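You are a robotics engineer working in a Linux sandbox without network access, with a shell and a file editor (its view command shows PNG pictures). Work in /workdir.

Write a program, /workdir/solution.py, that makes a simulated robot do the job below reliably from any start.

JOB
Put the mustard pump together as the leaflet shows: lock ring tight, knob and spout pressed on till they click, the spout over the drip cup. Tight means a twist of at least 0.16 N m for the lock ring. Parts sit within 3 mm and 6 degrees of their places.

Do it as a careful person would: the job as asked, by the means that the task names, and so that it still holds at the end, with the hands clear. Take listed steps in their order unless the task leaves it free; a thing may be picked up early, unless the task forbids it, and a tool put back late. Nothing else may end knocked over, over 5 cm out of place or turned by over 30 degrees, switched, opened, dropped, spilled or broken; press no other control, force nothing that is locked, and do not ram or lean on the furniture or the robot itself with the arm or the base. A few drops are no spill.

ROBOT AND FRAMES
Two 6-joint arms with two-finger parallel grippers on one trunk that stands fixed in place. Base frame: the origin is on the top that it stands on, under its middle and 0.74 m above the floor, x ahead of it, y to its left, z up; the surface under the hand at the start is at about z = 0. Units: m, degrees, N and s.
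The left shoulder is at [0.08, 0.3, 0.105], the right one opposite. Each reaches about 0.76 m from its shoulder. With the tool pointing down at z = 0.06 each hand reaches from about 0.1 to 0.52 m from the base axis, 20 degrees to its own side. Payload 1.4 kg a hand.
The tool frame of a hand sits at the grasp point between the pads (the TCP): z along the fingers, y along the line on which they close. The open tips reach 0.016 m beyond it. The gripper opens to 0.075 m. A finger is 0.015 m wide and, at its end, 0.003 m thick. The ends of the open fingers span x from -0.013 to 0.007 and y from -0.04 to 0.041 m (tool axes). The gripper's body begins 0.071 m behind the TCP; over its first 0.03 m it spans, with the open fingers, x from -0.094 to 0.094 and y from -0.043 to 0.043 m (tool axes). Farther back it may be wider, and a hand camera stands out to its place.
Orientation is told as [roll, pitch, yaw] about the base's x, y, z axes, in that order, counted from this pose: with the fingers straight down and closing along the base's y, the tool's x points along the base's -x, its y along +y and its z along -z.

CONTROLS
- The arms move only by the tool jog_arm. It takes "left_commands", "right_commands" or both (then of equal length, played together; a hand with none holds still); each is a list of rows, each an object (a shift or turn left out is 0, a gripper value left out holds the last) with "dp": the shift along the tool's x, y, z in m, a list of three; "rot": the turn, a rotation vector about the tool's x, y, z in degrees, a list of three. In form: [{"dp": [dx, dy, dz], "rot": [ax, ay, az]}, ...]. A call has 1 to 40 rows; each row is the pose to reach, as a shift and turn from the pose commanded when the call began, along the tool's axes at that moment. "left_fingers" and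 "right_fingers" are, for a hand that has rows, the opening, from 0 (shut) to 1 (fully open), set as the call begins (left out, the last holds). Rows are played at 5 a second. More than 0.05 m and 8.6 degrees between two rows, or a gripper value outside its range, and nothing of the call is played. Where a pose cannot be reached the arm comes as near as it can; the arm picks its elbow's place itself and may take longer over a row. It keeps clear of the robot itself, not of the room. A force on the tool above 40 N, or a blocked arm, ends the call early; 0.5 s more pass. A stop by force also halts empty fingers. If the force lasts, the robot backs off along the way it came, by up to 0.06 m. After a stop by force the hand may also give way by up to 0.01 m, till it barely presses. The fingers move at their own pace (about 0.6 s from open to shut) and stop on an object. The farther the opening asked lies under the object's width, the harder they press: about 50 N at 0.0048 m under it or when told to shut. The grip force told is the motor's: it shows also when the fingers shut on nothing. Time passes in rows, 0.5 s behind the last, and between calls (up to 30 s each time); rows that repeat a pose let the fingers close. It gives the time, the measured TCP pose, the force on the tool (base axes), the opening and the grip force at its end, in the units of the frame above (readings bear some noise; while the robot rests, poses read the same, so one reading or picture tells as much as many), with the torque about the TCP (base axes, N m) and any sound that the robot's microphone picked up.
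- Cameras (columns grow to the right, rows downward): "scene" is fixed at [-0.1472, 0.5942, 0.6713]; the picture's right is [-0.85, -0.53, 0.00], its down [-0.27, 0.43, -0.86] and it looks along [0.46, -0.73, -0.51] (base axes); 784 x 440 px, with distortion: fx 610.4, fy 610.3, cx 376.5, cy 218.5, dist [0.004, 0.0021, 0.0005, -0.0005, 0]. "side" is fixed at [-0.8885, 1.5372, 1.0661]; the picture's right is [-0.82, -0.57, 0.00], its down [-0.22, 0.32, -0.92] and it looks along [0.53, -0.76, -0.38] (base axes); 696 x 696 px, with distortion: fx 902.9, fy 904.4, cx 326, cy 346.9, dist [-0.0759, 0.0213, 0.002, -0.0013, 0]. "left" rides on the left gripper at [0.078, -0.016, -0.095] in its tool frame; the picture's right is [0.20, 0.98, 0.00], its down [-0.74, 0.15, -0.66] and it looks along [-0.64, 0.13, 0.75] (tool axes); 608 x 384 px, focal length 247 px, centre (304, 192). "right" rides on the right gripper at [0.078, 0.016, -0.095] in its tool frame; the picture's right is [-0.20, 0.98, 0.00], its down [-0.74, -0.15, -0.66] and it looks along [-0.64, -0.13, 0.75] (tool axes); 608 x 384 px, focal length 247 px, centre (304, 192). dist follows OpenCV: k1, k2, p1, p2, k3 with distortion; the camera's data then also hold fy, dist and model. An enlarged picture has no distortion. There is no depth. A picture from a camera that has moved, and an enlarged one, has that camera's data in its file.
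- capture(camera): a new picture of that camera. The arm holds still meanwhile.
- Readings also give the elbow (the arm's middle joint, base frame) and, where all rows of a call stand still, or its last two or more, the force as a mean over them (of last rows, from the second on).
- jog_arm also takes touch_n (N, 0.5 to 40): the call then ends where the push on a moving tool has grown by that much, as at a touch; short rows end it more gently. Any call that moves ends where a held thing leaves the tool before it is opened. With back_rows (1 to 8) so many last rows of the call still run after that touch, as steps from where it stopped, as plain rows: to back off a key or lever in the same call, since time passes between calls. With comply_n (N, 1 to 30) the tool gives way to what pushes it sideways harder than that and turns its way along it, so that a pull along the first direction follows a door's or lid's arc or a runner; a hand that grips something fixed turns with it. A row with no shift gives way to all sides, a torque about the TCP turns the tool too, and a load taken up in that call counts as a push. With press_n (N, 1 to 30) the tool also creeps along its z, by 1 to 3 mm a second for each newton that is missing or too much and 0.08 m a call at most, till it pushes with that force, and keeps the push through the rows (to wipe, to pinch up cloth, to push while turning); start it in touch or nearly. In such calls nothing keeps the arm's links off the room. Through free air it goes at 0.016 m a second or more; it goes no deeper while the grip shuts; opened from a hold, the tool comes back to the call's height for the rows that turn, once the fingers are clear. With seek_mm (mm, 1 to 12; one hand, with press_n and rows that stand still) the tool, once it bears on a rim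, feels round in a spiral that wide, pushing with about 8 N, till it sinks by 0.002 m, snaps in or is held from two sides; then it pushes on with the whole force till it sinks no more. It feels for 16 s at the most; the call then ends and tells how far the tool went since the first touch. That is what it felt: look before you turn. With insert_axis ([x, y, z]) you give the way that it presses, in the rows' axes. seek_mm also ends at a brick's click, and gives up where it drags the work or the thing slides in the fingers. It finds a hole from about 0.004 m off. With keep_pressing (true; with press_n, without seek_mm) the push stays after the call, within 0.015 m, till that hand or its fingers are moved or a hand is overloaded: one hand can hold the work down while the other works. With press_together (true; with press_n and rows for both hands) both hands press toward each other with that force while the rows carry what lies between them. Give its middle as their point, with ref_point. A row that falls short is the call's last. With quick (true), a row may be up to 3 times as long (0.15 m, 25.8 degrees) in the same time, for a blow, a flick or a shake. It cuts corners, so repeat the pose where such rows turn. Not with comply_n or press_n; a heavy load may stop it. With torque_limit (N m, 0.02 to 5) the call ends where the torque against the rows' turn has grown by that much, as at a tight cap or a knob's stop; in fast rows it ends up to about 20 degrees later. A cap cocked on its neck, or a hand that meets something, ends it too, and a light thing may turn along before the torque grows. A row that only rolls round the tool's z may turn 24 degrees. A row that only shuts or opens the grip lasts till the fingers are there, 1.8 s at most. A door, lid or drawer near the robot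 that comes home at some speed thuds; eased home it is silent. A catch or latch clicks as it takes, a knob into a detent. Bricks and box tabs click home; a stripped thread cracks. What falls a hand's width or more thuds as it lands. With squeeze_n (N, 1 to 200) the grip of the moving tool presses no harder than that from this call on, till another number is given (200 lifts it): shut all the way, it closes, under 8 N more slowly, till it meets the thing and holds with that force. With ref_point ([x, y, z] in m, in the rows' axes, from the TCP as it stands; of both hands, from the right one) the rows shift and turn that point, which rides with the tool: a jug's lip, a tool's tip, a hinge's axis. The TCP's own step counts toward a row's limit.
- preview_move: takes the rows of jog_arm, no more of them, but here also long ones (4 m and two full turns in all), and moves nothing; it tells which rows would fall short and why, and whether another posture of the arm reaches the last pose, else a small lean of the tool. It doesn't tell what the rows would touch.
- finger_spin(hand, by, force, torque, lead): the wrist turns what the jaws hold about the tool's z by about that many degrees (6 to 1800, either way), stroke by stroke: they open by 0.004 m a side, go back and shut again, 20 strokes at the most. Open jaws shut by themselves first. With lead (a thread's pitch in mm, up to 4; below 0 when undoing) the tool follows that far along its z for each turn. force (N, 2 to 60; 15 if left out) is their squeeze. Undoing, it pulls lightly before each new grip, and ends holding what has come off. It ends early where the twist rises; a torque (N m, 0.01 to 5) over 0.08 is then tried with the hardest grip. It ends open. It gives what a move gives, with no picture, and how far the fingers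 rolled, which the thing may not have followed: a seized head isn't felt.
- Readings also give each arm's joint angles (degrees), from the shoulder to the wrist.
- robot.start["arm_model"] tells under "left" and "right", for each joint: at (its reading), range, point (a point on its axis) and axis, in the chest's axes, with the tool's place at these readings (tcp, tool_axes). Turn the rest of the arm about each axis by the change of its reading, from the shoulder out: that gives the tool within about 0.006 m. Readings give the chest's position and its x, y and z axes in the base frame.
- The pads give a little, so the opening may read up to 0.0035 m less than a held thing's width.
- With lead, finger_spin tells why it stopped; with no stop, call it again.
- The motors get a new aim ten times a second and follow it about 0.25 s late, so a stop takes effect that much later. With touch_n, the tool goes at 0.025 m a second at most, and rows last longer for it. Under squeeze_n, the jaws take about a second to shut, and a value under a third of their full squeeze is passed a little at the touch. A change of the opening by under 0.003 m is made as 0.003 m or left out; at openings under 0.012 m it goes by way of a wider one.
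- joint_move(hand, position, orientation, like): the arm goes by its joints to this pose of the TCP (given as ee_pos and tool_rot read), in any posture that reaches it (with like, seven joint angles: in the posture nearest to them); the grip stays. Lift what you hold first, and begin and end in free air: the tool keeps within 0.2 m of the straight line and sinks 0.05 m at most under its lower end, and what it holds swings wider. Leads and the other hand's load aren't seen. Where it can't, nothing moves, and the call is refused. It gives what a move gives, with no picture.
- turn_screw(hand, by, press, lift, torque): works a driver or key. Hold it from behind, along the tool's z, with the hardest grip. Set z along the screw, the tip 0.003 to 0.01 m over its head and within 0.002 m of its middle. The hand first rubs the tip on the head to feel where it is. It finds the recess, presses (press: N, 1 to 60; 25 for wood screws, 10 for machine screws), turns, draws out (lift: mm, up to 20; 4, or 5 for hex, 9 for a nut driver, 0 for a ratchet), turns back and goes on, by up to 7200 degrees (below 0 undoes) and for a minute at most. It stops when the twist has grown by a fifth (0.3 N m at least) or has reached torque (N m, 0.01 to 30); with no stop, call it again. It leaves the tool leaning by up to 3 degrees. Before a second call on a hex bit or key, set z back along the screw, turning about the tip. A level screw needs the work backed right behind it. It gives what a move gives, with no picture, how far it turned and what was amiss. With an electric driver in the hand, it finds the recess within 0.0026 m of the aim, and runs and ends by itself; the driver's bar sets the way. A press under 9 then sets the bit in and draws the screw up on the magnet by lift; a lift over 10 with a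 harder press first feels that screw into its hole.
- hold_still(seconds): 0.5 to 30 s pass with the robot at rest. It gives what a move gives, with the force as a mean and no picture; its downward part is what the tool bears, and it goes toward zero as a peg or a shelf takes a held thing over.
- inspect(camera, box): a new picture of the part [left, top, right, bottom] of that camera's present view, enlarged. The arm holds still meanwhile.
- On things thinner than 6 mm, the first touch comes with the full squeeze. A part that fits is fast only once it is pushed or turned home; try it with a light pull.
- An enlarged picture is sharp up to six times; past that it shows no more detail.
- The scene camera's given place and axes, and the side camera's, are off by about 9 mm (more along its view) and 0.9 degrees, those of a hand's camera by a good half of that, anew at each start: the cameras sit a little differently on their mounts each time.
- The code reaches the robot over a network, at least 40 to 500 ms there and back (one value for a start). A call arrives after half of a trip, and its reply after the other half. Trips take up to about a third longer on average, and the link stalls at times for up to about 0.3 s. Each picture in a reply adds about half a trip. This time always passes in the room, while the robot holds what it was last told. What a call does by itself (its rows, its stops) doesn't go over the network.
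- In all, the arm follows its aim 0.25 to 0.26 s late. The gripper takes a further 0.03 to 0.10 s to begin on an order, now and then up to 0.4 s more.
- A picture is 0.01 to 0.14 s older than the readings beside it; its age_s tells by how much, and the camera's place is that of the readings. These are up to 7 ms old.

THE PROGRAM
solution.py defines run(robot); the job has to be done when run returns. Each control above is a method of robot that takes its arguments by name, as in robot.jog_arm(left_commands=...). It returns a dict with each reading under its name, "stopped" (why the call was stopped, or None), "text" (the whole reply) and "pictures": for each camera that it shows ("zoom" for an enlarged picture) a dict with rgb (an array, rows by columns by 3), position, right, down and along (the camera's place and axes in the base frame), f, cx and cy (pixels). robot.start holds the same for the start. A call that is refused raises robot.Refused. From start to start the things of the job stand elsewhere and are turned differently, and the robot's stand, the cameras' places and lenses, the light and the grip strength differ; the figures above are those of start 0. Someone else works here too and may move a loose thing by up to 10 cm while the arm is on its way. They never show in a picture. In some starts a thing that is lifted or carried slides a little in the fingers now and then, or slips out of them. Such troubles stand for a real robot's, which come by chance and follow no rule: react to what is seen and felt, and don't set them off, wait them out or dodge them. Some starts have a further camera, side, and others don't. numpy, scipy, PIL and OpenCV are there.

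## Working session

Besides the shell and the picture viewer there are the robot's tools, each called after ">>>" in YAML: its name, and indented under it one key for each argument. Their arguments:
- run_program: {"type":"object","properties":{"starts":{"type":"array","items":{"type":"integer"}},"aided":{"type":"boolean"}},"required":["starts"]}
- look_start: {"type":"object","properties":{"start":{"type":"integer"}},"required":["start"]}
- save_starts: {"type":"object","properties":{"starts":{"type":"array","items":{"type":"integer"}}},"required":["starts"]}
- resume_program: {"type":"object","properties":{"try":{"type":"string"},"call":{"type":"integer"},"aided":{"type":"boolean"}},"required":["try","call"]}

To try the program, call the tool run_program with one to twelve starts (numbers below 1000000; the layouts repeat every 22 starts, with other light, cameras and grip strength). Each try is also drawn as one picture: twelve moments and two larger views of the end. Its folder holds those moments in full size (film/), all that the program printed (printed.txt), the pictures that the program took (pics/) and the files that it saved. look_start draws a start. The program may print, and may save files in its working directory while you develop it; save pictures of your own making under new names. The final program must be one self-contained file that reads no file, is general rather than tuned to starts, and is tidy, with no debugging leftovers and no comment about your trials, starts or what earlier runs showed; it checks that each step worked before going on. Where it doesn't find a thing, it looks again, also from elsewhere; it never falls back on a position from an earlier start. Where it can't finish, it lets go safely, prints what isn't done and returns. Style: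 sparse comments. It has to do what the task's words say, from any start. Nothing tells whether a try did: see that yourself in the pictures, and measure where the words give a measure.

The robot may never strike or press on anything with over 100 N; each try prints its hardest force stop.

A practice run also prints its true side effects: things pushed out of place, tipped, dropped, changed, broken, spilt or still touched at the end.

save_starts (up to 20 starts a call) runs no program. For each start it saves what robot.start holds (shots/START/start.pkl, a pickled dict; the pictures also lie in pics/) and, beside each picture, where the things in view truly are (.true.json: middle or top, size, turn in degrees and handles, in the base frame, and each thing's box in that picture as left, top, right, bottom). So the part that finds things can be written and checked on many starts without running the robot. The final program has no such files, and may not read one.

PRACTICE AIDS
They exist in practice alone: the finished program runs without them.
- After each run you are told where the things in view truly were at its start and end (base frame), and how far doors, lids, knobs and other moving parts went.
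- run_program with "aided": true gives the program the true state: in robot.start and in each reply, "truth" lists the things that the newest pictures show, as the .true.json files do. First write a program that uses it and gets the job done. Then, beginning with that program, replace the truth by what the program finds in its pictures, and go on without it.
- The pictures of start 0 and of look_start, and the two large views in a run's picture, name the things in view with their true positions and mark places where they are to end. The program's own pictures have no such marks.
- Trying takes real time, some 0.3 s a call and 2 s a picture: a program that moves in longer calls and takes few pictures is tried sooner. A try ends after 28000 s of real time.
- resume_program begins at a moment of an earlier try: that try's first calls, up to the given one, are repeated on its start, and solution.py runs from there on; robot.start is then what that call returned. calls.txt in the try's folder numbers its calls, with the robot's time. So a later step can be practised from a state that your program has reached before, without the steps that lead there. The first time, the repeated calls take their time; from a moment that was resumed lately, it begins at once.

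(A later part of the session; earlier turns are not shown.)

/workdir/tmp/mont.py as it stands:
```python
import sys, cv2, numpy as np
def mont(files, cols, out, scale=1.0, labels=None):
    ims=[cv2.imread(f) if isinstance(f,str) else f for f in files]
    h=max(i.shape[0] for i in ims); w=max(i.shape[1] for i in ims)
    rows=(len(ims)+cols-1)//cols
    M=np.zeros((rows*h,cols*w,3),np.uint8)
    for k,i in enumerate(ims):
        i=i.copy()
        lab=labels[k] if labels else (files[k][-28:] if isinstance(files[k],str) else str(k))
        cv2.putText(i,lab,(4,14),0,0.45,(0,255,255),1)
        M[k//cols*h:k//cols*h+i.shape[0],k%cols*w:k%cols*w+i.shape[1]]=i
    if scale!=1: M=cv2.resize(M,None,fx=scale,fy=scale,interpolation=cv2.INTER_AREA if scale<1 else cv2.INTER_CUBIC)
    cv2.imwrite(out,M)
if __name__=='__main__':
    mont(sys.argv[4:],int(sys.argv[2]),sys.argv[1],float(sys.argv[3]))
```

```bash
cd /workdir; cat src/g_motion.py src/j_plan.py
```

```text
# ---------------------------------------------------------------- moving

STIFFNESS = np.array([80, 80, 80, 40, 10, 10])
FRICTION = np.array([0.25, 0.65, 0.85, 0.95, 0.5, 0.55]) * DEG
JOINT_WEIGHTS = np.array([1, 1, 1, 0.7, 0.5, 0.4])
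OPENING, APPROACH, FURTHEST_LAG = 0.075, 0.05, 0.113
RAISED, REST = np.array([[0, -25, 85, 60, 90, 0], [-40, 15, 65, 60, 90, 0]]) * DEG


def read_tool(reply, hand):
    R = Rotation.from_euler("xyz", reply[hand + "_tool_rot"], degrees=True).as_matrix()
    return pose(R, np.array(reply[hand + "_ee_pos"])) @ DOWN


def softness(hand, q):
    """How far the tool yields to each newton from below."""
    X = forward(hand, q[..., None, :] + np.eye(7, 6, -1) * 1e-5)[..., :3, 3]
    J = (X[..., 1:, :] - X[..., :1, :]) / 1e-5
    return length((J * J[..., 2:] / STIFFNESS[:, None]).sum(-2))


class Arm:
    def __init__(self, room, hand):
        self.room, self.hand, self.camera = room, hand, hand + " camera"
        self.aim, self.held, self.hold, self.gap = self.q, None, None, OPENING
        self.bend, self.lead, self.friction = np.zeros(6), np.zeros(6), FRICTION

    @property
    def q(self):
        return self.room.belief.q[self.hand]

    @property
    def other(self):
        return next(arm for arm in self.room.arms if arm is not self)

    def tool(self, q=None):
        return forward(self.hand, (self.q if q is None else q) + self.room.belief.joint_error(self.hand))

    def carried(self, name):
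        """The pose in the tool's frame of something that rides on it."""
        return inv(self.tool()) @ self.room.belief.pose(name)

    def solve(self, T):
        """Joint angles for tool poses, and how far they keep from the arm's limits."""
        q, left = inverse(self.hand, T)
        q = q - self.room.belief.joint_error(self.hand)
        return q, np.minimum(np.minimum(q - LIMITS[0], LIMITS[1] - q).min(-1), (left - 0.004) * 8)

    def load(self):
        return np.zeros((0, 4)) if self.held is None else moved(self.carried(self.held), self.held.balls)

    def cloud(self, q=None, gap=None):
        q = self.q if q is None else q
        hand = moved(self.tool(q), hand_balls(self.hand, gap or self.gap, False))
        return Cloud(np.vstack([hand, arm_balls(self.hand, q)])), np.eye(4)

    def solids(self, T=None, gap=None):
        """The hand's exact shape at a tool pose; where none is given, as it is now and with the arm."""
        arm = [] if T is not None else [(Cloud(arm_balls(self.hand, self.q)), np.eye(4))]
        T, gap = self.tool() if T is None else T, self.gap if gap is None else gap
        body = Cloud(hand_balls(self.hand, gap)[-len(BODY_BALLS):])
        return [(FINGERS[side], T @ shift([0, side * gap / 2, 0])) for side in (1, -1)] + [(body, T)] + arm

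    def room_left(self, qs, things, gap=None, fine=False, load=np.zeros((0, 4))):
        """The least gap between the arm and the things, or the arm itself, at each set of joint angles."""
        gap, T = self.gap if gap is None else gap, self.tool(qs)
        arm = arm_balls(self.hand, qs + self.room.belief.joint_error(self.hand))
        rough = moved(T, np.vstack([hand_balls(self.hand, gap, False), load]))
        own = (length(rough[:, ::2, None, :3] - arm[:, None, :6, :3]) - rough[:, ::2, None, 3]).min((1, 2)) - 0.035
        hand = moved(T, np.vstack([hand_balls(self.hand, gap), load])) if fine else rough
        return np.minimum(np.minimum(clearance(things, hand), clearance(things, arm)), 2 * own)

    def give(self, q, push):
        """How far the soft joints yield to the load's weight and to a push down through it."""
        if self.held is None:
            return np.zeros(6)
        point = apply(self.carried(self.held), self.held.shape.centre[None] * [[1, 1, 1], [0, 0, 1]])
        forces = self.held.weight, -push
        return sum(jacobian(self.hand, q, p)[2] * f for p, f in zip(point, forces)) / STIFFNESS

    def play(self, aims, push=0, **options):
        """Plays rows of joint angles, ending with a push in N. Gives the last reply."""
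        if "fingers" in options:
            options[self.hand + "_fingers"] = float(np.clip(options.pop("fingers") / OPENING, 0, 1))
        bend, at = self.give(aims[-1], push), self.aim + self.bend
        share = ramp(np.arange(1, len(aims) + 1), 0, max(len(aims) - 3, 1))[:, None]
        way = np.vstack([at, aims + self.bend + share * (bend - self.bend)])
        pieces = (self.strides(way) * 0.73).astype(int) + 1
        rows = np.vstack([np.linspace(a, b, n + 1)[1:] for a, b, n in zip(way, way[1:], pieces)])
        for chunk in np.array_split(rows, (len(rows) + 39) // 40):
            steps, at = untwist(inv(forward(self.hand, at)) @ forward(self.hand, chunk)), chunk[-1]
            options[self.hand + "_commands"] = [{"dp": s[:3].tolist(), "rot": (s[3:] / DEG).tolist()} for s in steps]
            reply = self.room.read(self.room.robot.jog_arm(**options))
            if reply["stopped"]:
                self.aim, self.bend = self.q, np.zeros(6)
                raise Stopped("the %s arm was stopped: %s" % (self.hand, reply["stopped"]))
        self.aim, self.bend = aims[-1], bend
        return reply

    def follow(self, qs, dwell=2, **options):
        """Plays a way with each joint led by its friction, and comes to rest at its end."""
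        qs, at, self.lead, leads = np.vstack([qs, [qs[-1]] * dwell]), self.q, np.zeros(6), []
        for q in np.vstack([qs[1:], qs[-1]]):
            moving = np.abs(q - at) > 0.1 * DEG
            self.lead, at = np.where(moving, np.sign(q - at), self.lead), np.where(moving, q, at)
            leads.append(self.lead * self.friction)
        return self.play(np.vstack([qs + leads, qs[-1]]), **options)

    def strides(self, qs):
        """The steps between joint angles, in rows at full pace."""
        T = forward(self.hand, qs)
        step = untwist(inv(T[:-1]) @ T[1:])
        return np.max([length(step[:, :3]) / 0.035, length(step[:, 3:]) / (6 * DEG),
                       np.abs(np.diff(qs, axis=0)).max(1) / (8 * DEG)], axis=0)

    def rows(self, corners, pace=1.0, things=()):
        """Rows through the corners that start and end gently and go slowly close to the things."""
        way = [self.aim] + list(corners)
        fine = np.vstack([way[0]] + [np.linspace(a, b, 41)[1:] for a, b in zip(way, way[1:])])
        care = np.interp(self.room_left(fine[1:], things, load=self.load()), [0.005, 0.03], [3.5, 1])
        s = np.r_[0, np.cumsum(self.strides(fine) * care + 1e-9)] / pace
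        n = int(s[-1]) + 3
        speed = np.minimum(np.minimum(np.arange(1, n + 1), np.arange(n, 0, -1)), 2.5)
        at = np.cumsum(speed) / speed.sum() * s[-1]
        return np.stack([np.interp(at, s, joint) for joint in fine.T], -1)

    def waypoints(self, ends, count):
        """Random postures: some between the ends and lifted, some with the tool drawn away from an end."""
        rng = self.room.rng
        lifted = ends[0] + rng.choice([0, 0, 0.3, 0.5, 0.7, 1, 1], (count, 1)) * (ends[1] - ends[0])
        lifted[:, 1:4] += rng.uniform(0, 1, (count, 1)) * (RAISED - lifted)[:, 1:4]
        lifted += rng.normal(size=lifted.shape) * rng.uniform(0, 25 * DEG, (count, 1))
        up, back, aside = rng.uniform(0, 0.16, (3, count)) * (rng.random((3, count)) < 0.7)
        T = shift(0.3 * aside[:, None] * rng.normal(size=(count, 3))) @ raised(drawn_back(self.tool(ends[0]), back), up)
        return np.vstack([lifted, self.solve(T)[0]]).clip(LIMITS[0] + 3 * DEG, LIMITS[1] - 3 * DEG)

    def route(self, goal, things, gap):
        """Corners of a free way through the joints' space, from two trees that grow towards each other."""
        load, ends, wanted = self.load(), np.array([self.q, goal]), 0.025
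        tight = self.room_left(ends, things, gap, load=load) - 0.002
        steps = lambda a, b, size: np.linspace(a, b, int(np.abs(a - b).max() / (size * DEG)) + 3)

        def free(qs):
            away = length(self.tool(qs)[:, None, :3, 3] - self.tool(ends)[:, :3, 3])
            need = (tight + 0.2 * (away - 0.04).clip(0) * (away / 0.15).clip(0, 1)).min(1).clip(None, wanted)
            return self.room_left(qs, things, gap, load=load) >= need

        def shortened(way):
            way = np.vstack([steps(a, b, 20)[1:] for a, b in zip(way, way[1:])])
            corners, at = [self.q], -1
            while at < len(way) - 1:
                at = next((k for k in range(len(way) - 1, at + 1, -1) if free(steps(corners[-1], way[k], 2)).all()), at + 1)
                corners.append(way[at])
            return corners[1:]

        if tight[1] < -0.015:
            return None
        if free(steps(*ends, 2)).all():
            return [goal]
        trees = [[self.q]], [[goal]]
        for k, wanted in enumerate(np.interp(np.arange(60), [20, 60], [0.025, 0.012])):
            mine, others = trees[k % 2], trees[1 - k % 2]
            tips, far = (np.array([way[-1] for way in tree]) for tree in (mine, others))
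            apart = cdist(tips * JOINT_WEIGHTS, far * JOINT_WEIGHTS) * self.room.rng.uniform(1, 2, (len(tips), len(far)))
            near, meet = np.unravel_index(np.argsort(apart, axis=None)[:8], apart.shape)
            aims = np.vstack([far[meet], self.waypoints(ends[::1 - k % 2 * 2], 12)])
            near = np.r_[near, cdist(aims[len(near):] * JOINT_WEIGHTS, tips * JOINT_WEIGHTS).argmin(1)]
            lines = [steps(tips[n], aim, 2.5) for n, aim in zip(near, aims)]
            oks = np.split(free(np.vstack(lines)), np.cumsum([len(line) for line in lines])[:-1])
            for i, (n, line, ok) in enumerate(zip(near, lines, oks)):
                if ok.all() and i < len(meet):
                    return shortened((mine[n] + others[meet[i]][::-1])[::1 - k % 2 * 2])
                reach = len(ok) - 1 if ok.all() else int(0.8 * ok.argmin())
                if reach > 1:
                    mine.append(mine[n] + [line[reach]])
        return None

    def travel(self, goal, fingers=None):
        """Goes to joint angles round whatever is in the way. An empty hand may open or close meanwhile."""
        gap = self.gap if fingers is None else max(self.gap, fingers)
        if np.abs(goal - self.q).max() < 0.5 * DEG and abs(self.gap - (fingers or self.gap)) < 3 * MM:
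            return
        things = lambda: self.room.things(self.held) + [self.other.cloud()]
        apart = self.room_left(goal[None], [self.other.cloud()], gap, load=self.load())[0] > 0.015
        corners = self.route(goal, things(), gap) if apart else None
        if corners is None and self.other.held is None and not self.other.parked():
            self.other.park()
            corners = self.route(goal, things(), gap)
        if corners is None:
            raise NoWay("no free way for the %s arm" % self.hand)
        self.follow(self.rows(corners, 0.8 if self.held else 1.0, things()), 4, **({} if fingers is None else {"fingers": fingers}))
        if length((self.tool() - self.tool(goal))[:3, 3]) > 0.03:
            raise Failed("the %s arm fell short" % self.hand)
        self.learn(0.6)

    def learn(self, share):
        """Puts the last move's miss down partly to a lasting offset and partly to friction."""
        miss = self.q - self.aim
        self.aim = self.aim + share * miss
        self.friction = np.clip(0.95 * self.friction + 0.05 * FRICTION - 0.3 * self.lead * miss.clip(-FRICTION, FRICTION),
                                0.7 * FRICTION, 1.7 * FRICTION)

    def parked(self):
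        return np.abs(self.q - REST).max() < 6 * DEG

    def park(self):
        if not self.parked():
            self.travel(REST)

    def line(self, T, step=0.01):
        """Joint angles along a straight way of the tool from its aim to T."""
        start = self.tool(self.aim)
        d = untwist(inv(start) @ T)
        n = int(max(length(d[:3]), length(d[3:]) * 0.15) / step) + 1
        return self.solve(start @ twist(np.linspace(0, 1, n + 1)[1:, None] * d))[0].clip(*LIMITS)

    def glide(self, T, step=0.01, **options):
        return self.follow(self.line(T, step), **options)

    def settle(self, T, within=1.0 * MM, tries=3, step=0.008, point=np.zeros(3)):
        """Brings the tool to rest at T. Gives how far a point of it is off."""
        for _ in range(tries):
            self.glide(T, step)
            self.learn(0.4)
            off = length((self.tool() - T)[:3] @ np.r_[point, 1])
            if off < within:
                break
        return off

    def grip(self, gap, squeeze=200):
        self.play([self.aim] * 5, fingers=gap, squeeze_n=squeeze)

    def let_go(self):
        """Eases off, opens and draws back."""
        self.play([self.q])
        self.grip(min(max(self.hold.loose, self.gap + 0.008 * (self.gap < self.hold.open - 3 * MM)), OPENING))
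        self.held = None
        self.glide(drawn_back(self.tool(), APPROACH), 0.007)


# ---------------------------------------------------------------- choosing grips

SPINS = turn(EZ, np.arange(0, 360, 10) * DEG)
TILTS = turn(EY, np.arange(-180, 180, 7.5) * DEG)
DETOUR, TOUCH = 2.5, 1.5 * MM
SPOTS = np.vstack([grid(np.linspace(-0.11, 0.11, 7), np.linspace(-0.26, 0.26, 15), 0.012),
                   grid((-0.19, -0.23), np.linspace(-0.24, 0.24, 13), 0)])


@cache
def grips(part, hold):
    """The tool's poses in the part's frame, by kind and spin, and what each costs."""
    kinds = np.vstack([TILTS @ DOWN @ shift(-pad) for pad in hold.pads])
    G = hold.frame @ SPINS @ kinds[:, None]
    tried, itself = (G[:, :1] if part.round else G).reshape(-1, 4, 4), [(part.shape, np.eye(4))]
    free = clearance(itself, moved(tried, hand_balls("left", hold.width + 4 * MM)), 0.001) > 0
    for back in (0.015, 0.03, APPROACH):
        free[free] = clearance(itself, moved(drawn_back(tried[free], back), hand_balls("left", hold.open)), 0.003) > 0.002
    price = hold.price + 0.4 * (np.arange(len(kinds)) // len(TILTS))
    cost = np.where(free.reshape(len(kinds), -1), price[:, None], np.inf) * np.ones(len(SPINS))
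    useful = np.isfinite(cost).any(1)
    return G[useful].reshape(-1, 4, 4), cost[useful].ravel()


def strain(arm, ways):
    """Joint angles for rows of tool poses, and how awkward each row is: infinite if it is out of reach."""
    q, margin = arm.solve(ways)
    first, margin = q[..., 0, :], margin.min(-1)
    cost = (2 * ramp(margin, 12 * DEG, 3 * DEG) + 0.8 * np.abs(first[..., 4] - np.pi / 2) + 0.3 * np.abs(first[..., 5])
            + ramp(first[..., 0], 25 * DEG, 75 * DEG))
    return q, np.where(margin > 3 * DEG, cost, np.inf)


def effort(arm, ways, gap, things, least=0.0):
    """The cost of each row of tool poses: infinite unless all can be taken. Only the first may be tight."""
    q, cost = strain(arm, ways)
    ok, room = np.flatnonzero(np.isfinite(cost)), np.full(len(ways), np.inf)
    for k in range(ways.shape[1]):
        for some in np.array_split(ok, len(ok) // 400 + 1) if len(ok) else ():
            room[some] = np.minimum(room[some], arm.room_left(q[some, k], things, gap, fine=True) - (k > 0) * 0.0015)
        ok = ok[room[ok] > least]
    return np.where(room > least, cost + 1.5 * ramp(room, 0.007, 0), np.inf)


def cheapest(options):
    return min(options, key=lambda option: option[0], default=(np.inf,))


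class Planner:
    """Chooses grips. leeway is how much tighter than usual a grip may be."""

    def __init__(self, room):
        self.room, self.leeway, self.known, self.tried, self.failures = room, 0.0, {}, [], Counter()

    def goal(self, part):
        """Where a part belongs, going by the thing that takes it."""
        seat = self.room.pose("well") @ part.seat
        if part.base == "well":
            return seat
        mouth = part.seat[None, :3, 3] + part.entry * EZ
        offset = apply(self.room.pose(part.base) @ inv(part.base.seat), mouth) - apply(self.room.pose("well"), mouth)
        return shift(offset[0]) @ seat

    def some_best(self, cost, count):
        """The cheapest entry and a few other cheap ones."""
        noise = self.room.rng.normal(size=(count, len(cost))) * np.linspace(0, 0.8, count)[:, None]
        return [k for k in np.unique((cost + noise).argmin(1)) if np.isfinite(cost[k])] if len(cost) else []

    def picking(self, arm, part, hold, tools):
        """The cost of taking or leaving a part at each tool pose. The fingertips may touch what it lies on."""
        things = [(s, raised(T, -TOUCH * (s is TABLE or s is BOARD))) for s, T in self.room.things(part)]
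        ways = np.stack([tools, drawn_back(tools, APPROACH / 2), drawn_back(tools, APPROACH), raised(tools, 0.035)], 1)
        return effort(arm, ways, hold.open, things, -0.0005 - self.leeway)

    def placing(self, arm, part, hold, G, leeway=0.0):
        """The cost of setting the part in with each grip, and the height at which to let go."""
        tools, things = self.goal(part) @ G, self.room.things(part)
        cost, drops = np.full(len(G), np.inf), np.zeros(len(G))
        for drop in part.drops if hold.final else ():
            k = np.flatnonzero(np.isinf(cost))
            low = raised(tools[k], drop)
            ways = np.stack([low, drawn_back(low, APPROACH / 2), drawn_back(low, APPROACH),
                             raised(tools[k], max(part.entry, drop) + 0.015)], 1)
            cost[k], drops[k] = effort(arm, ways, hold.loose, things, 0.001 - leeway) + 30 * (drop - part.drops[0]), drop
            k = k[np.isfinite(cost[k])]
            cost[k[clearance(things, moved(raised(tools[k], drop), finger_balls(hold.width)), 0.002) < 0.001 - leeway]] = np.inf
        if part in SNAPS:
            cost += 3 * ramp(softness(arm.hand, arm.solve(tools)[0]), 4.5 * MM, 7.5 * MM)
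        return cost + 1.5 * np.arccos(-tools[:, 2, 2].clip(-1, 1)), drops

    def final_grips(self, arm, part, hold):
        """The cost of setting the part in with each of a hold's grips."""
        if (arm, hold) not in self.known:
            G, price = grips(part, hold)
            cost, ok = np.full(len(G), np.inf), np.isfinite(price)
            cost[ok] = self.placing(arm, part, hold, G[ok])[0]
            self.known[arm, hold] = np.repeat(cost.reshape(-1, len(SPINS)).min(1), len(SPINS)) if part.round else cost
        return self.known[arm, hold]

    def stroke(self, part):
        """The arm, the first grip and the angle of the longest clockwise turn round a seated part."""
        hold, options = part.holds[0], []
        G, price = grips(part, hold)
        tools = self.goal(part) @ G
        ways = np.stack([tools, raised(tools, part.drops[0]), drawn_back(tools, APPROACH / 2)], 1)
        for arm in self.room.arms:
            cost = (effort(arm, ways, hold.loose, self.room.things(part), 0.002) + price).reshape(-1, len(SPINS))
            for count in range(4, 18):
                runs = np.mean([np.roll(cost, k, 1) for k in range(count + 1)], axis=0)
                options.append((2 * runs.min() - count, arm, G[runs.argmin()], count * 10 * DEG))
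        if np.isinf(cheapest(options)[0]):
            raise Failed("no room to turn the " + part.name)
        return cheapest(options)[1:]

    def handover(self, arm, part, hold, G, n=2500):
        """The cost of passing a part to the other hand, the part's pose for that, and the other's hold and grip."""
        taker, rng, pairs, options = arm.other, self.room.rng, [], []
        giver = [solid for back in (0, 0.025, APPROACH) for solid in arm.solids(drawn_back(G, back), hold.loose)]
        for other in part.holds:
            H, price = grips(part, other)
            cost = price + self.final_grips(taker, part, other)
            for back in (0, 0.025, APPROACH):
                ok = np.flatnonzero(np.isfinite(cost))
                gap = clearance(giver, moved(drawn_back(H[ok], back), hand_balls(taker.hand, other.open)), 0.03)
                cost[ok] += np.where(gap > 0.007, ramp(gap, 0.03, 0.007) * (1 + (back == 0)), np.inf)
            pairs += [(cost[k], other, H[k]) for k in self.some_best(cost, n // 300)]
        tools = (shift(rng.uniform((0.16, -0.16, 0.13), (0.42, 0.16, 0.36), (n, 3))) @ turn(EZ, rng.uniform(-np.pi, np.pi, n))
                 @ turn(EY, np.arccos(rng.uniform(-0.4, 1, n))) @ DOWN @ turn(EZ, rng.uniform(-np.pi, np.pi, n)))
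        way = lambda T: np.stack([T, drawn_back(T, APPROACH)], 1)
        tools, things = tools[np.isfinite(strain(arm, way(tools))[1])], self.room.things(part)
        q, giving = strain(arm, way(tools))
        giving[arm.room_left(q[:, 0], things, load=moved(inv(G), part.balls)) < 0.025] = np.inf
        for cost, other, H in pairs:
            p, taking = strain(taker, way(tools @ inv(G) @ H))
            total = cost + 0.6 * (giving + taking) + 3 * tools[:, 2, 3]
            for k in np.argsort(total)[:8]:
                if (np.isfinite(total[k]) and taker.room_left(p[k], things, other.open).min() > 0.025
                        and taker.room_left(p[k, 1:], [arm.cloud(q[k, 0], hold.width)], other.open)[0] > 0.02):
                    options.append((total[k] - 1.5, tools[k] @ inv(G), other, H))
                    break
        return self.handover(arm, part, hold, G, 4 * n) if pairs and not options and n < 10000 else cheapest(options)

    def free_places(self, part, posture):
        """Free poses of a part round the board, given its posture over the origin."""
        room = self.room
        wide = np.vstack([part.balls[::2] + [x, y, 4 * MM, 0] for x in (-0.012, 0.012) for y in (-0.012, 0.012)])
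        steady = (SPOTS[:, 2] == 0) | (np.abs(SPOTS[:, :2]) < np.array([0.15, 0.3]) - 0.7 * part.shape.radius).all(1)
        T = room.pose("board") @ shift(room.rng.choice(SPOTS[steady], 500)) @ turn(EZ, room.rng.uniform(0, 7, 500)) @ posture
        return T[clearance(room.things(part), moved(T, wide), 0.003) > 0.002][:150]

    def resting_places(self, part):
        """Free poses in which to put a part down, and the cost of fitting it from each."""
        if part not in self.known:
            room, places, costs = self.room, [], []
            for tilt in part.rests:
                T = self.free_places(part, rest(part, tilt))
                best = np.full(len(T), np.inf)
                for arm in room.arms:
                    for hold in part.holds:
                        G, price = grips(part, hold)
                        price = price + self.final_grips(arm, part, hold)
                        G, price = G[np.isfinite(price)], price[np.isfinite(price)]
                        ok = clearance([(TABLE, np.eye(4))], moved(rest(part, tilt) @ G, hand_balls(arm.hand, hold.open))) > -TOUCH
                        if ok.any() and len(T):
                            tools = T[:, None] @ G[ok]
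                            k = np.argsort(price[ok] + strain(arm, tools[:, :, None])[1], axis=1)[:, :4]
                            cost = self.picking(arm, part, hold, tools[np.arange(len(T))[:, None], k].reshape(-1, 4, 4))
                            best = np.minimum(best, (cost.reshape(k.shape) + price[ok][k]).min(1))
                places.append(T)
                costs.append(best + (part.round and tilt != 0))
            self.known[part] = np.vstack(places), np.concatenate(costs)
        return self.known[part]

    def putting_down(self, arm, part, hold, G, at_worst=np.inf):
        """The cost of putting a part down and fitting it from there, and its pose there."""
        T, cost = self.resting_places(part)
        cost = np.minimum(cost, at_worst)
        ok = np.flatnonzero(np.isfinite(cost))
        cost[ok] += 0.6 * self.picking(arm, part, hold, T[ok] @ G)
        return cheapest(zip(cost, T))

    def onward(self, arm, part, hold, G, leeway=0.0):
        """The cheapest way on with a part in a hand: its cost, the step's name and its arguments."""
        spins = SPINS if part.round else SPINS[:1]
        cost, drops = self.placing(arm, part, hold, spins @ G, leeway)
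        options = [(cost.min() + 1.5 * self.failures["place"] ** 2, "place", spins[cost.argmin()], drops[cost.argmin()])]
        if options[0][0] > 7:
            for name, (cost, *how) in (("hand_over", self.handover(arm, part, hold, G) if part is not LID else (np.inf,)),
                                       ("put_down", self.putting_down(arm, part, hold, G))):
                options.append((cost + DETOUR + 1.5 * self.failures[name] ** 2, name, *how))
        return cheapest(options)

    def first_grip(self, part):
        """The cost of fitting a part, and the arm, hold and grip with which to pick it up."""
        options, picks, self.known, self.failures = [], [], {}, Counter()
        for arm in self.room.arms:
            for hold in part.holds:
                G, cost = grips(part, hold)
                tools, cost = self.room.pose(part) @ G, cost.copy()
                cost[tools[:, 2, 2] > 0.1] = np.inf
                for T in self.tried:
                    cost += 1.5 * ramp(np.abs(tools - T)[:, :3] @ [0.5, 0.5, 0.5, 30] @ np.ones(3), 1.2, 0)
                ok = np.isfinite(cost)
                cost[ok] += self.picking(arm, part, hold, tools[ok])
                if np.isfinite(cost).any():
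                    total = cost + self.final_grips(arm, part, hold)
                    options.append((total.min(), arm, hold, G[total.argmin()]))
                    picks += [(cost[k], arm, hold, G[k]) for k in self.some_best(cost, 5)]
        for cost, arm, hold, G in sorted(picks, key=lambda pick: pick[0])[:10]:
            if cost + DETOUR + 3 < cheapest(options)[0]:
                options.append((cost + self.onward(arm, part, hold, G)[0], arm, hold, G))
        return cheapest(options)
```

```bash
cd /workdir; cat src/k_job.py; cat dev/lib.py; cat tmp/ed.py
```

```text
# ---------------------------------------------------------------- the job

class Job:
    def __init__(self, robot):
        self.room = Room(robot)
        self.plan, self.finder = Planner(self.room), Finder(self.room)
        self.seated, self.snapped = [], []

    def holder(self, part):
        return next((arm for arm in self.room.arms if arm.held is part), None)

    def bases(self):
        return ["well"] + [base for base in (LID, BARREL, PLUNGER) if base in self.seated]

    def site(self, part, top):
        """The corners of a box round where a part goes in."""
        goal = self.plan.goal(part)
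        below = goal[:3, 3] + grid((-0.04, 0.04), (-0.04, 0.04), part.entry - 0.035)
        return np.vstack([self.room.around(part, raised(goal, top)), self.room.around("well") if part is LID else below])

    def height(self, part):
        return ((self.room.pose(part) - self.plan.goal(part)) @ np.r_[part.shape.centre, 1])[2]

    def aside(self, part):
        return apart(part, self.room.pose(part), raised(self.plan.goal(part), self.height(part)))

    def over_pump(self, part):
        return part in self.room.belief and self.aside(part) < 0.03 and self.height(part) < part.entry + 0.06

    # ------------------------------------------------------------ measuring

    def gauge(self, cameras, part, points=None):
        """Measures a part with each camera and, where points give the view, the pump too. Gives in how many it was seen."""
        room, arm = self.room, self.holder(part)
        pics = [room.picture(camera, room.around(part) if points is None else points) for camera in cameras]
        if points is not None:
            fits = [room.observe(pic, name) for pic in pics for name in self.bases()]
            if sum(fit.count for fit in fits) > 100 and not any(fit.good for fit in fits):
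                raise Shifted("the well is not where it was")
        if arm and arm.camera in cameras:
            self.catch_slip(arm, [pic for pic in pics if pic.camera == arm.camera or part is SPRING])
        return sum(room.observe(pic, part).good for pic in pics)

    def catch_slip(self, arm, pics):
        """Looks whether the held part has slid or turned between the pads."""
        room, part = self.room, arm.held
        for pic in pics:
            pic.T = room.pose(pic.camera)
        T, screens = room.pose(part), room.screens(part)
        fit = lambda T, mm, deg: fit_pose(part.shape, T, pics, doubt_of(
            part, T, (mm, 0.7, mm), (0.7, deg, 0.7), arm.tool(), arm.hold.frame[:3, 3]), screens, slack=0.7 * MM)
        down = -T[:3, 2] if part is SPRING else -EZ
        same = fit(T, 1, 1)
        slid = max((fit(shift(k * PITCH * down) @ T, 3, 5) for k in range(-1, 4)), key=Fit.merit)
        if slid.merit() > same.merit() + 0.04:
            room.hang(part, arm.hand, slid.T, (2, 0.5, 2), (0.7, 2, 0.7), arm.tool())
        else:
            room.loosen(part, (0.4, 0.1, 0.4), (0.1, 0.5, 0.1), arm.tool())

    def recheck(self, part, cameras, doubt):
        """Measures a part on the pump anew. Gives in how many pictures it was seen."""
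        self.room.loosen_well(doubt, doubt)
        self.room.loosen(part, (0.5 * doubt, 0.5 * doubt, 2 * doubt), doubt)
        return self.gauge(cameras, part, self.site(part, 0.01))

    def peer_in(self, arm, part):
        """Looks down the barrel for a part. Tells whether it is there."""
        room, seat, outer = self.room, self.plan.goal(BALL), ("board", "well", LID) + HIDDEN
        mouth = room.pose(BARREL)[:3, 3] + grid((-0.02, 0.02), (-0.02, 0.02), 0.128)
        room.post(arm, apply(seat, BALL.balls[::4, :3]), without=outer, height=(89, 90), distance=(0.22, 0.32))
        room.hang(part, "well", self.plan.goal(part), (2, 2, 1), 1)
        pic = room.picture(arm.camera, mouth)
        for name in (LID, BARREL):
            room.observe(pic, name)
        return room.observe(pic, part, without=outer).good

    # ------------------------------------------------------------ taking and leaving

    def grasp(self, arm, part, hold, G):
        room, giver = self.room, self.holder(part)
        at = lambda back: drawn_back(room.pose(part) @ G, back)
        upright = not giver and np.sin(lean(room.pose(part))) < 0.05

        def look(*cameras):
            if not any(self.gauge([camera], part) for camera in cameras):
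                raise Failed("the %s is not where it was" % part.name)

        arm.travel(arm.solve(at(APPROACH))[0], hold.open)
        arm.hold = hold
        if not giver:
            room.register(room.picture(arm.camera))
        room.loosen(part, (2, 2, 0.3 if upright else 1), (0.5, 0.5, 2) if upright else 2)
        look(arm.camera)
        self.gauge(["scene"], part)
        arm.settle(at(0.025), tries=1)
        look(arm.camera, "scene")
        for _ in range(3):
            arm.settle(at(0), step=0.005, tries=2)
            self.gauge([arm.camera], part)
            miss = length((arm.tool() - at(0))[:3, 3])
            if miss < (1.3 if part is BALL else 2) * MM:
                break
        if miss > 6 * MM:
            raise Failed("the hand does not get to the " + part.name)
        if hold.width < 0.013 and not (upright or giver):
            arm.glide(raised(arm.tool(), -3 * MM))
        arm.grip(0, part.squeeze)
        if part is BALL and arm.gap > hold.width + 0.7 * MM:  # the tips have caught its stand
            arm.grip(hold.loose)
            arm.settle(raised(arm.tool(), 2.5 * MM), tries=2)
            arm.grip(0, part.squeeze)
        if not -4 * MM < arm.gap - hold.width < 1.5 * MM:
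            raise Failed("the grip missed the " + part.name)
        H = arm.carried(part)
        centre, axis = (H @ hold.frame)[:3, 3], (H @ hold.frame)[:3, 2]
        H = shift(-centre[1] * EY) @ about(centre, swing(axis, unit(axis * [1, 0, 1]))) @ H
        room.hang(part, arm.hand, arm.tool() @ H, (1.5, 0.5, 1.5), (1, 2, 1), arm.tool())
        arm.held, self.plan.failures = part, Counter()

    def pick(self, part):
        for self.plan.leeway in (0, 2 * MM, 4 * MM):
            cost, *grip = self.plan.first_grip(part)
            if np.isfinite(cost):
                break
        else:
            raise Failed("no grip for the " + part.name)
        arm, hold, G = grip
        self.plan.tried.append(self.room.pose(part) @ G)
        self.grasp(arm, part, hold, G)
        self.lift(arm, 0.045)
        self.gauge([arm.camera], part)

    def lift(self, arm, least):
        """Lifts the held part straight up, and out of the pump if it is in it."""
        part = arm.held
        out = part.entry + 0.012 - self.height(part) if self.over_pump(part) else 0
        arm.glide(raised(arm.tool(), max(out, least)), 0.004)

    def hand_over(self, arm, part, T, hold, G):
        arm.travel(arm.solve(T @ inv(arm.carried(part)))[0])
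        self.gauge([arm.camera, "scene"], part)
        taking = moved(self.room.pose(part) @ G, hand_balls(arm.other.hand, hold.open))
        if clearance(arm.solids(), taking[None])[0] > 4 * MM:
            self.grasp(arm.other, part, hold, G)
            arm.let_go()
            self.gauge([arm.other.camera], part)

    def put_down(self, arm, part, T):
        room, place = self.room, inv(self.room.pose("board")) @ T
        tool = lambda height: raised(room.pose("board") @ place, height) @ inv(arm.carried(part))
        arm.travel(arm.solve(tool(0.035))[0])
        room.register(room.picture(arm.camera))
        self.gauge([arm.camera, "scene"], part)
        arm.settle(tool(0.008), tries=2)
        arm.glide(tool(-0.003), 0.002)
        room.hang(part, "board", room.pose("board") @ place, (3, 3, 0.5), (0.5, 0.5, 3))
        arm.let_go()

    # ------------------------------------------------------------ fitting

    def place(self, arm, part, spin, drop):
        room, watcher = self.room, arm.other
        hover = max(part.entry, drop) + 0.006
        tool = lambda height: raised(self.plan.goal(part), height) @ spin @ inv(arm.carried(part))
        arm.travel(arm.solve(tool(hover + 0.02))[0])
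        sweep = [arm.cloud(arm.solve(T)[0]) for T in (tool(drop), drawn_back(tool(drop), APPROACH))]
        cameras = [arm.camera, watcher.camera, "scene"]
        eyes = [room.pose(camera)[:3, 3] for camera in cameras[:2 if self.plan.failures["place"] else 1]]
        room.post(watcher, self.site(part, hover), sweep, eyes, PARTS)
        room.loosen_well(1, 1)
        if not self.gauge(cameras, part, self.site(part, hover + 0.02)):
            raise Failed("the %s is not seen in the hand" % part.name)
        for _ in range(4):
            arm.settle(tool(hover), 0.7 * MM, point=arm.carried(part)[:3, 3])
            self.gauge(cameras[:2], part, self.site(part, hover))
            if self.aside(part) < 1.2 * MM:
                break
        cost, drops = self.plan.placing(arm, part, arm.hold, spin[None] @ inv(arm.carried(part)), 3 * MM)
        if np.isinf(cost[0]) or self.aside(part) > 5 * MM:
            raise Failed("the %s can't be set in as it is held" % part.name)
        room.heard = ""
        if not self.lower(arm, part, tool, max(drop, drops[0])):
            raise Failed("the %s does not go in" % part.name)
        if part in SNAPS:
            self.press(arm, part)
        room.hang(part, "well", raised(room.pose(part), part.drops[0] * (part is RING) - self.height(part)), 1, 1)
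        arm.let_go()
        if not (self.peer_in(arm, part) if part in HIDDEN else self.recheck(part, cameras, 1.5)):
            raise Failed("the %s is not seen in its place" % part.name)

    def lower(self, arm, part, tool, end):
        """Lowers a part in stages, feeling round where it catches. Tells whether it got down to end."""
        bottom, enough = (end, end + 0.006) if end else (-0.004, part.entry / 2)
        a = np.linspace(0, 5 * np.pi, 30)
        r = np.interp(a, [0, 4 * np.pi, 5 * np.pi], [0.001, 0.0045, 0])
        spiral, level = shift(np.c_[r * np.cos(a), r * np.sin(a), 0 * a]), max(part.entry - 0.007, bottom)
        while True:
            before = self.height(part)
            arm.glide(tool(level), 0.002)
            if self.height(part) > max(level + 0.004, enough):
                arm.follow(arm.solve(spiral @ tool(max(self.height(part) - 0.007, bottom)))[0])
            if self.height(part) > max(before - 0.002, enough):
                return False
            if level == bottom and self.height(part) <= enough:
                return True
            level = max(self.height(part) - 0.016, bottom)

    def press(self, arm, part):
        """Presses the held part harder and harder, and then rocks it, till it clicks."""
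        room, start = self.room, arm.tool()
        level = lambda: raised(start, (arm.tool() - start)[2, 3])
        most = min(FURTHEST_LAG / softness(arm.hand, arm.q), 32)
        with suppress(Stopped):
            for push in np.r_[np.arange(5, most - 1, 3), most]:
                if not room.clicked():
                    arm.glide(level(), push=push)
            if not room.clicked():
                a = np.linspace(0, 4 * np.pi, 17)
                rock = about(room.pose(part)[:3, 3], turn(EX, DEG * np.sin(a)) @ turn(EY, DEG * np.sin(a / 2)))
                arm.follow(arm.solve(rock @ level())[0], push=most)
            arm.glide(level())
        if room.clicked():
            self.snapped.append(part)

    def screw(self, part):
        """Turns a part down stroke by stroke till it bears the twist."""
        room, hold = self.room, part.holds[0]
        arm, G, angle = self.plan.stroke(part)
        upright = lambda: raised(self.plan.goal(part), self.height(part))
        arc = lambda a, b, step: np.linspace(a, b, int(abs(b - a) / (step * DEG)) + 2)[1:]
        sweep = lambda a, b: arm.follow(arm.solve(upright() @ turn(EZ, arc(a, b, 6)) @ G)[0])
        at, tight = -angle / 2, False
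        arm.other.park()
        arm.travel(arm.solve(drawn_back(upright() @ turn(EZ, at) @ G, APPROACH))[0], hold.loose)
        arm.hold = hold
        self.recheck(part, [arm.camera, "scene"], 1.5)
        arm.glide(upright() @ turn(EZ, at) @ G, 0.005)
        for _ in range(int(5 * 2 * np.pi / angle)):
            sweep(at, 0)
            self.recheck(part, [arm.camera], 0.5)
            arm.settle(upright() @ G, 1.5 * MM, tries=2)
            arm.grip(0, 18)
            start, axis, angles = arm.tool(), upright()[:3, 3], arc(0, -angle, 4)
            way = raised(about(axis, turn(EZ, angles)) @ start, angles / (2 * np.pi) * THREAD - 1 * MM)
            try:
                arm.follow(arm.solve(way)[0], torque_limit=0.22)
            except Stopped:
                tight = self.bears_twist(arm, axis)
            at = wrap(heading(arm.tool() @ inv(start)) + angle / 2) - angle / 2
            arm.play([arm.q])
            arm.grip(hold.loose)
            room.hang(part, "well", raised(upright(), max(at / (2 * np.pi) * THREAD, -self.height(part))), 0.5, 0.3)
            if tight:
                break
        sweep(at, -angle / 2)
        arm.glide(drawn_back(arm.tool(), APPROACH), 0.007)
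        if not (tight and self.recheck(part, [arm.camera, "scene"], 1.5) and self.height(part) < 3 * MM):
            raise Failed("the %s is not down and tight" % part.name)

    def bears_twist(self, arm, axis):
        start = arm.tool()
        return any(arm.glide(about(axis, turn(EZ, -angle * DEG)) @ start)[arm.hand + "_torque"][2] > 0.38
                   for angle in (3, 4, 5, 6.5, 8))

    def sits(self, part):
        """Whether a part that no hand holds is in its place, or ready to be screwed down."""
        if part in SNAPS:
            return part in self.snapped and self.aside(part) < 6 * MM
        return self.aside(part) < 4.5 * MM and self.height(part) < (0.014 if part is RING else 0.004)

    def step(self, part):
        arm = self.holder(part)
        if arm:
            G = inv(arm.carried(part))
            cost, name, *how = self.plan.onward(arm, part, arm.hold, G, 1.5 * MM)
            if np.isinf(cost):
                return self.lay_aside(arm)
            try:
                getattr(self, name)(arm, part, *how)
            except Failed:
                self.plan.failures[name] += 1
                raise
        elif self.sits(part):
            if part is RING:
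                self.screw(part)
            self.seated.append(part)
        else:
            self.pick(part)

    def lay_aside(self, arm):
        """Puts the held part down in a pose in which it rests, or else as it is."""
        part, G = arm.held, inv(arm.carried(arm.held))
        cost, *place = self.plan.putting_down(arm, part, arm.hold, G, 12)
        if np.isinf(cost):
            T = pose(self.room.pose(part)[:3, :3])
            T = self.plan.free_places(part, raised(T, -apply(T, part.balls[:, :3])[:, 2].min()))
            cost, *place = cheapest(zip(self.plan.picking(arm, part, arm.hold, T @ G), T))
        if np.isinf(cost):
            raise Failed("no place to put the %s down" % part.name)
        self.put_down(arm, part, *place)

    # ------------------------------------------------------------ troubles

    def free_hands(self):
        """Takes the hands out of whatever they are close to."""
        for arm in self.room.arms:
            arm.play([arm.q] * 2)
            if arm.held and arm.gap < arm.hold.width - 5 * MM:
                self.room.hang(arm.held, "well", self.room.pose(arm.held), 3, 3)
                arm.held = None
            if arm.held:
                self.lift(arm, 0.01)
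            elif arm.hold and arm.room_left(arm.q[None], self.room.things() + [arm.other.cloud()])[0] < 0.01:
                arm.let_go()

    def find_again(self, part):
        """Looks for a part on the pump, if it was last there, and else round about."""
        room, near = self.room, self.over_pump(part)
        arm = room.arms[1]
        if near and part not in HIDDEN:
            for height in (part.drops[0], part.entry):
                room.hang(part, "well", raised(self.plan.goal(part), height), 3, 3)
                room.post(arm, self.site(part, height), beside=[room.pose("scene")[:3, 3]], without=PARTS)
                arm.other.park()
                if self.recheck(part, [arm.camera, "scene"], 2):
                    return
        elif near and self.peer_in(arm, part):
            return
        elif not near and part in room.belief:
            room.loosen(part, (3, 3, 0.5), (0.5, 0.5, 3))
            arm = min(room.arms, key=lambda arm: length((arm.tool() - room.pose(part))[:3, 3]))
            if room.observe(room.picture(arm.camera, room.around(part)), part, least=0.7, searches=2).good:
                return
        self.finder.search([part])

    def recover(self, part, trouble):
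        self.free_hands()
        if isinstance(trouble, Shifted):
            self.finder.find_well()
        if not self.holder(part):
            self.find_again(part)

    def fit(self, part):
        self.plan.tried, trouble = [], None
        for _ in range(24):
            try:
                if trouble:
                    self.recover(part, trouble)
                trouble = None
                self.step(part)
            except Lost:
                raise
            except Failed as error:
                trouble = error
            if part in self.seated:
                return
        raise trouble or Failed("the %s does not stay in its place" % part.name)

    def withdraw(self):
        """Puts down what is held and takes the arms away."""
        for arm in self.room.arms:
            with suppress(Failed, self.room.robot.Refused):
                self.free_hands()
                if arm.held:
                    self.lay_aside(arm)
            with suppress(Failed, self.room.robot.Refused):
                arm.park()

    def assemble(self):
        self.finder.search(PARTS, self.room.calibrate())
        for part in PARTS:
            self.fit(part)


def run(robot):
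    job = Job(robot)
    try:
        job.assemble()
    except (Failed, robot.Refused) as error:
        print("Gave up:", error)
    job.withdraw()
    left = [part.name for part in PARTS if part not in job.seated]
    print("Not fitted: " + ", ".join(left) if left else "The pump is put together.")
import os; os.environ.setdefault("OPENBLAS_NUM_THREADS","1")
import glob,sys,pickle,json,os,time
sys.path.insert(0,'/workdir/tmp')
from mont import mont
for _f in sorted(glob.glob('/workdir/src/*.py')): exec(compile(open(_f).read(),_f,'exec'))
np.set_printoptions(precision=2,suppress=True,linewidth=170)
def draw(pic,items,things=(),gamma=.8,scale=1,crop=None,pad=25):
    im=(255*(pic.levels[0][...,::-1]/255)**gamma).astype(np.uint8).copy()
    o=np.zeros(2); us=[outline_in(pic,s,T,things,700) for s,T in items]
    if crop:
        U=np.vstack([u[0] for u in us])
        if len(U)<3: return np.zeros((crop,crop,3),np.uint8)
        c=(U.min(0)+U.max(0))/2; h=(U.max(0)-U.min(0)).max()/2+pad; scale=crop/2/h; o=c-h
    size=(crop,crop) if crop else tuple((pic.size*scale).astype(int))
    im=cv2.warpAffine(im,np.array([[scale,0,-o[0]*scale],[0,scale,-o[1]*scale]]),size,flags=cv2.INTER_CUBIC)
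    for u,n,st,J in us:
        for p,s in zip((u-o)*scale,st): cv2.circle(im,(int(round(p[0])),int(round(p[1]))),1 if scale>1.5 else 0,(0,255,0) if s>=0 else (255,0,255),-1)
    return im
def fmt(T): 
    return '[%6.1f %6.1f %6.1f] yaw %6.1f lean %4.1f'%(*(T[:3,3]*1e3),heading(T)/DEG,lean(T)/DEG)
TN={'drip cup':'drip cup','lid':'pump lid','barrel':'pump barrel','ball':'valve ball','plunger':'pump plunger','lock ring':'lock ring','knob':'pump knob','spout':'pump spout','spring':'pump spring'}
class Tap:
    """dev wrapper of the robot: logs calls, keeps the newest truth"""
    def __init__(s,robot):
        s.robot=robot; s.start=robot.start; s.truth={t['name']:t for t in robot.start.get('truth',[])}; s.n=0; s.clock=0; s.last=robot.start
        s.obs=[]; s.Refused=robot.Refused; s.f=open('log.txt','w'); s.t0=time.process_time()
    def log(s,*a):
        if s.obs: o=s.obs; s.obs=[]; s.log(' obs',' | '.join(o))
        print('#%d t%.0f c%.0f'%(s.n,s.clock,time.process_time()-s.t0),*a,file=s.f,flush=True)
    def __getattr__(s,k):
        def call(**kw):
            r=getattr(s.robot,k)(**kw); s.n+=1
            for t in r.get('truth') or []: s.truth[t['name']]=t
            if 'clock' in r: s.clock=r['clock']; s.last=r
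            if r.get('stopped'): s.log('STOPPED',r['stopped'])
            for key in r:
                if 'sound' in key or 'hear' in key: s.log('SOUND',key,r[key])
            return r
        return call
def instrument(tap,save=False):
    global fit_pose
    orig=Room.observe
    def observe(self,pic,name,*a,**k):
        T0=self.pose(name); fit=orig(self,pic,name,*a,**k); nm=getattr(name,'name',name); c=self.shape(name).centre
        d=(apply(fit.T,c[None])-apply(T0,c[None]))[0]*1e3
        if fit.count: tap.obs.append('%s:%s %.2f%s/%d %.1f'%(pic.camera[0],nm[-5:],fit.score,'' if fit.good else '!',fit.count,length(d)))
        if save and fit.count and (nm not in('well','board') or save>1): cv2.imwrite('o%03d_%s_%s.jpg'%(tap.n,pic.camera[0],nm.replace(' ','')),draw(pic,[(self.shape(name),self.pose(name))],self.screens(name,*k.get('without',())))[::(1 if pic.camera=='scene' else -1),::(1 if pic.camera=='scene' else -1)])
        return fit
    Room.observe=observe
def slim(p): return dict(on_board=getattr(p,'on_board',None),data=p.data,T=p.T,camera=p.camera,blockers=[('c',np.c_[s.c,s.r],B) if isinstance(s,Cloud) else ('s',[FINGERS[1],FINGERS[-1],PALM].index(s),B) for s,B in p.blockers],grey=p.grey)
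def fat(d):
    p=Picture(d['data'],d['T'],[(Cloud(b[1]) if b[0]=='c' else (FINGERS[1],FINGERS[-1],PALM)[b[1]],b[2]) for b in d['blockers'] if isinstance(b,tuple)]); p.camera=d['camera']; p.grey=d['grey']; p.on_board=d.get('on_board'); return p
import copyreg
def _part(n): return next(p for p in PARTS if p.name==n)
class _P(pickle.Pickler):
    def persistent_id(s,o):
        if isinstance(o,Part): return ('p',o.name)
        if isinstance(o,Hold): return next(('h',p.name,p.holds.index(o)) for p in PARTS if o in p.holds)
        if isinstance(o,Tap): return ('t',)
        if isinstance(o,Cloud): return ('c',np.c_[o.c,o.r])
        if o is LEAFLET or o is LEAFLET_ANYWHERE: return ('l',o is LEAFLET)
        if isinstance(o,Picture): return ('pic',slim(o) if hasattr(o,'camera') else dict(data=o.data,T=o.T,camera=None,blockers=[],grey=o.grey))
        if isinstance(o,(Job,Room,Arm,Belief,Planner)) : return None
def save(job,name):
    objs=dict(job=job.__dict__.copy(),room=job.room.__dict__.copy(),belief=job.room.belief.__dict__,arms=[a.__dict__.copy() for a in job.room.arms])
    for k in ('room','plan','finder'): objs['job'].pop(k,None)
    for k in ('belief','arms','robot'): objs['room'].pop(k)
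    for a in objs['arms']: a.pop('room')
    objs['n']=job.room.robot.n; objs['truth']=job.room.robot.truth
    _P(open(name+'.pkl','wb')).dump(objs); job.room.robot.log('SAVED',name)
def load(path,tap):
    class U(pickle.Unpickler):
        def persistent_load(s,i): return _part(i[1]) if i[0]=='p' else _part(i[1]).holds[i[2]] if i[0]=='h' else fat(i[1]) if i[0]=='pic' else Cloud(i[1]) if i[0]=='c' else (LEAFLET_ANYWHERE,LEAFLET)[i[1]] if i[0]=='l' else tap
    o=U(open(path,'rb')).load(); job=Job.__new__(Job); room=Room.__new__(Room); b=Belief(); b.__dict__.update(o['belief'])
    for h in SIDE:
        if (h,'flex') not in b.slots: b.renew((h,'flex'),np.diag(JOINT_FLEX**2))
    room.heard=''; room.wary=False; room.leaflet=(LEAFLET_ANYWHERE,LEAFLET_AT); room.cloths=[]; room.__dict__.update(o['room'],belief=b,robot=tap,arms=[])
    for a in o['arms']: arm=Arm.__new__(Arm); arm.__dict__.update(dict(bend=np.zeros(6),lead=np.zeros(6),friction=FRICTION),**a); arm.room=room; room.arms.append(arm)
    job.snapped=[]; job.__dict__.update(o['job'],room=room,plan=Planner(room))
    if 'Finder' in globals(): job.finder=Finder(room)
    if tap is not None: tap.n=o['n']; tap.truth=o['truth']
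    return job
def wrapm(cls,name,before=None,after=None):
    orig=getattr(cls,name)
    def f(self,*a,**k):
        if before: before(self,*a,**k)
        r=orig(self,*a,**k)
        if after: after(self,r,*a,**k)
        return r
    setattr(cls,name,f)
def trace(tap):
    L=tap.log
    wrapm(Arm,'settle',after=lambda s,r,T,*a,**k: L(' settle',s.hand[0],(s.tool()-T)[:3,3]*1e3))
    wrapm(Arm,'glide',after=lambda s,r,T,*a,**k: sys._getframe(2).f_code.co_name!='settle' and L(' glide',s.hand[0],'z %.1f'%(T[2,3]*1e3),(s.tool()-T)[:3,3]*1e3,'F',tap.last.get(s.hand+'_ft_force'),'T',tap.last.get(s.hand+'_torque')))
    wrapm(Arm,'travel',after=lambda s,r,q,*a,**k: L(' travel',s.hand[0],np.round(q/DEG).astype(int),(s.tool()-s.tool(q))[:3,3]*1e3))
    wrapm(Arm,'grip',after=lambda s,r,*a,**k: L(' grip',s.hand[0],'%.1f'%(s.gap*1e3),tap.last.get(s.hand+'_gripper_force')))
    wrapm(Room,'hang',before=lambda s,p,par,T,*a,**k: sys._getframe(2).f_code.co_name=='catch_slip' and L(' SLIP',(T-s.pose(p))[:3,3]*1e3))
    wrapm(Job,'lower',before=lambda s,a,p,t,e: L(' lower aside %.1f h %.1f end %.1f'%(s.aside(p)*1e3,s.height(p)*1e3,e*1e3)),after=lambda s,r,a,p,t,e: L(' lowered',r,'aside %.1f h %.1f'%(s.aside(p)*1e3,s.height(p)*1e3)))
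    def gt(s,p):
        t=tap.truth.get(TN[p.name]); w=tap.truth.get('mustard well')
        return t and w and 'truth %s yaw %s tilt %s well %s %s'%(t['centre'],t['yaw'],t['tilt'],w['centre'][:2],w['yaw'])
    wrapm(Job,'fit',before=lambda s,p: L('=====',p.name),after=lambda s,r,p: (L('DONE',p.name,fmt(inv(s.room.pose('well'))@s.room.pose(p)),gt(s,p)),save(s,'s_'+p.name.replace(' ',''))))
    wrapm(Job,'recover',before=lambda s,p,e: L('TROUBLE',type(e).__name__,e,gt(s,p)))
    wrapm(Job,'grasp',before=lambda s,a,p,h,G: L('GRASP',p.name,a.hand,p.holds.index(h),'tilt %.0f'%(np.arccos(-(s.room.pose(p)@G)[2,2])/DEG),fmt(s.room.pose(p))))
    wrapm(Job,'pick',after=lambda s,r,p: save(s,'s_held%d'%tap.n))
    wrapm(Belief,'widen',before=lambda s,a,b,f: tap.obs.append('WIDEN'))
    wrapm(Job,'peer_in',after=lambda s,r,a,p: L('PEER',p.name,r))
    wrapm(Job,'sits',after=lambda s,r,p: s.over_pump(p) and L('SITS',r,'aside %.1f h %.1f'%(s.aside(p)*1e3,s.height(p)*1e3)))
    wrapm(Planner,'onward',after=lambda s,r,a,p,h,G,leeway=0: leeway and L('ONWARD',r[1],'%.1f'%r[0]))
    wrapm(Finder,'look_closer',after=lambda s,r,p,spot: L('CLOSER',p.name,r))
    wrapm(Finder,'search',after=lambda s,r,parts,*a: L('FOUND',[(p.name[-4:],(s.room.pose(p)[:3]@np.r_[p.shape.centre,1]*1e3).round().astype(int).tolist(),round(lean(s.room.pose(p))/DEG)) for p in parts]))
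def from_truth(job,tap,p):
    room=job.room; t=tap.truth[TN[p.name]]; off=room.pose('board')[:3,3]-np.r_[tap.truth['blue drying board']['centre'][:2],0]
    T=shift(np.array(t['centre'])+off)@turn(EZ,(t['yaw']+90)*DEG)@shift(-p.shape.centre); room.hang(p,'board',T,(2,2,.4),(.3,.3,2)); tap.log('TRUTH',p.name,t)

def devrun(robot,resume=None,parts=None,pics=True):
    tap=Tap(robot); instrument(tap,pics); trace(tap); job=load(resume,tap) if resume else Job(tap)
    try:
        if not resume: job.finder.search(PARTS,job.room.calibrate()); save(job,'s_found')
        for part in parts or PARTS:
            if part not in job.seated: job.fit(part)
    except (Failed,robot.Refused) as e: print('Gave up:',e); tap.log('GAVE UP',e)
    job.withdraw(); tap.log('END',[p.name for p in PARTS if p not in job.seated]); print('left',[p.name for p in PARTS if p not in job.seated])
def sub(f,a,b,n=1):
    f=f if '/' in f else __import__('glob').glob('/workdir/src/%s*'%f)[0]
    s=open(f).read(); assert s.count(a)==n,(f,a,s.count(a)); open(f,'w').write(s.replace(a,b))
def cut(f,a,b,new):
    f=f if '/' in f else __import__('glob').glob('/workdir/src/%s*'%f)[0]
    s=open(f).read(); i=s.index(a); j=s.index(b,i+1) if b else len(s); open(f,'w').write(s[:i]+new+s[j:])
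```

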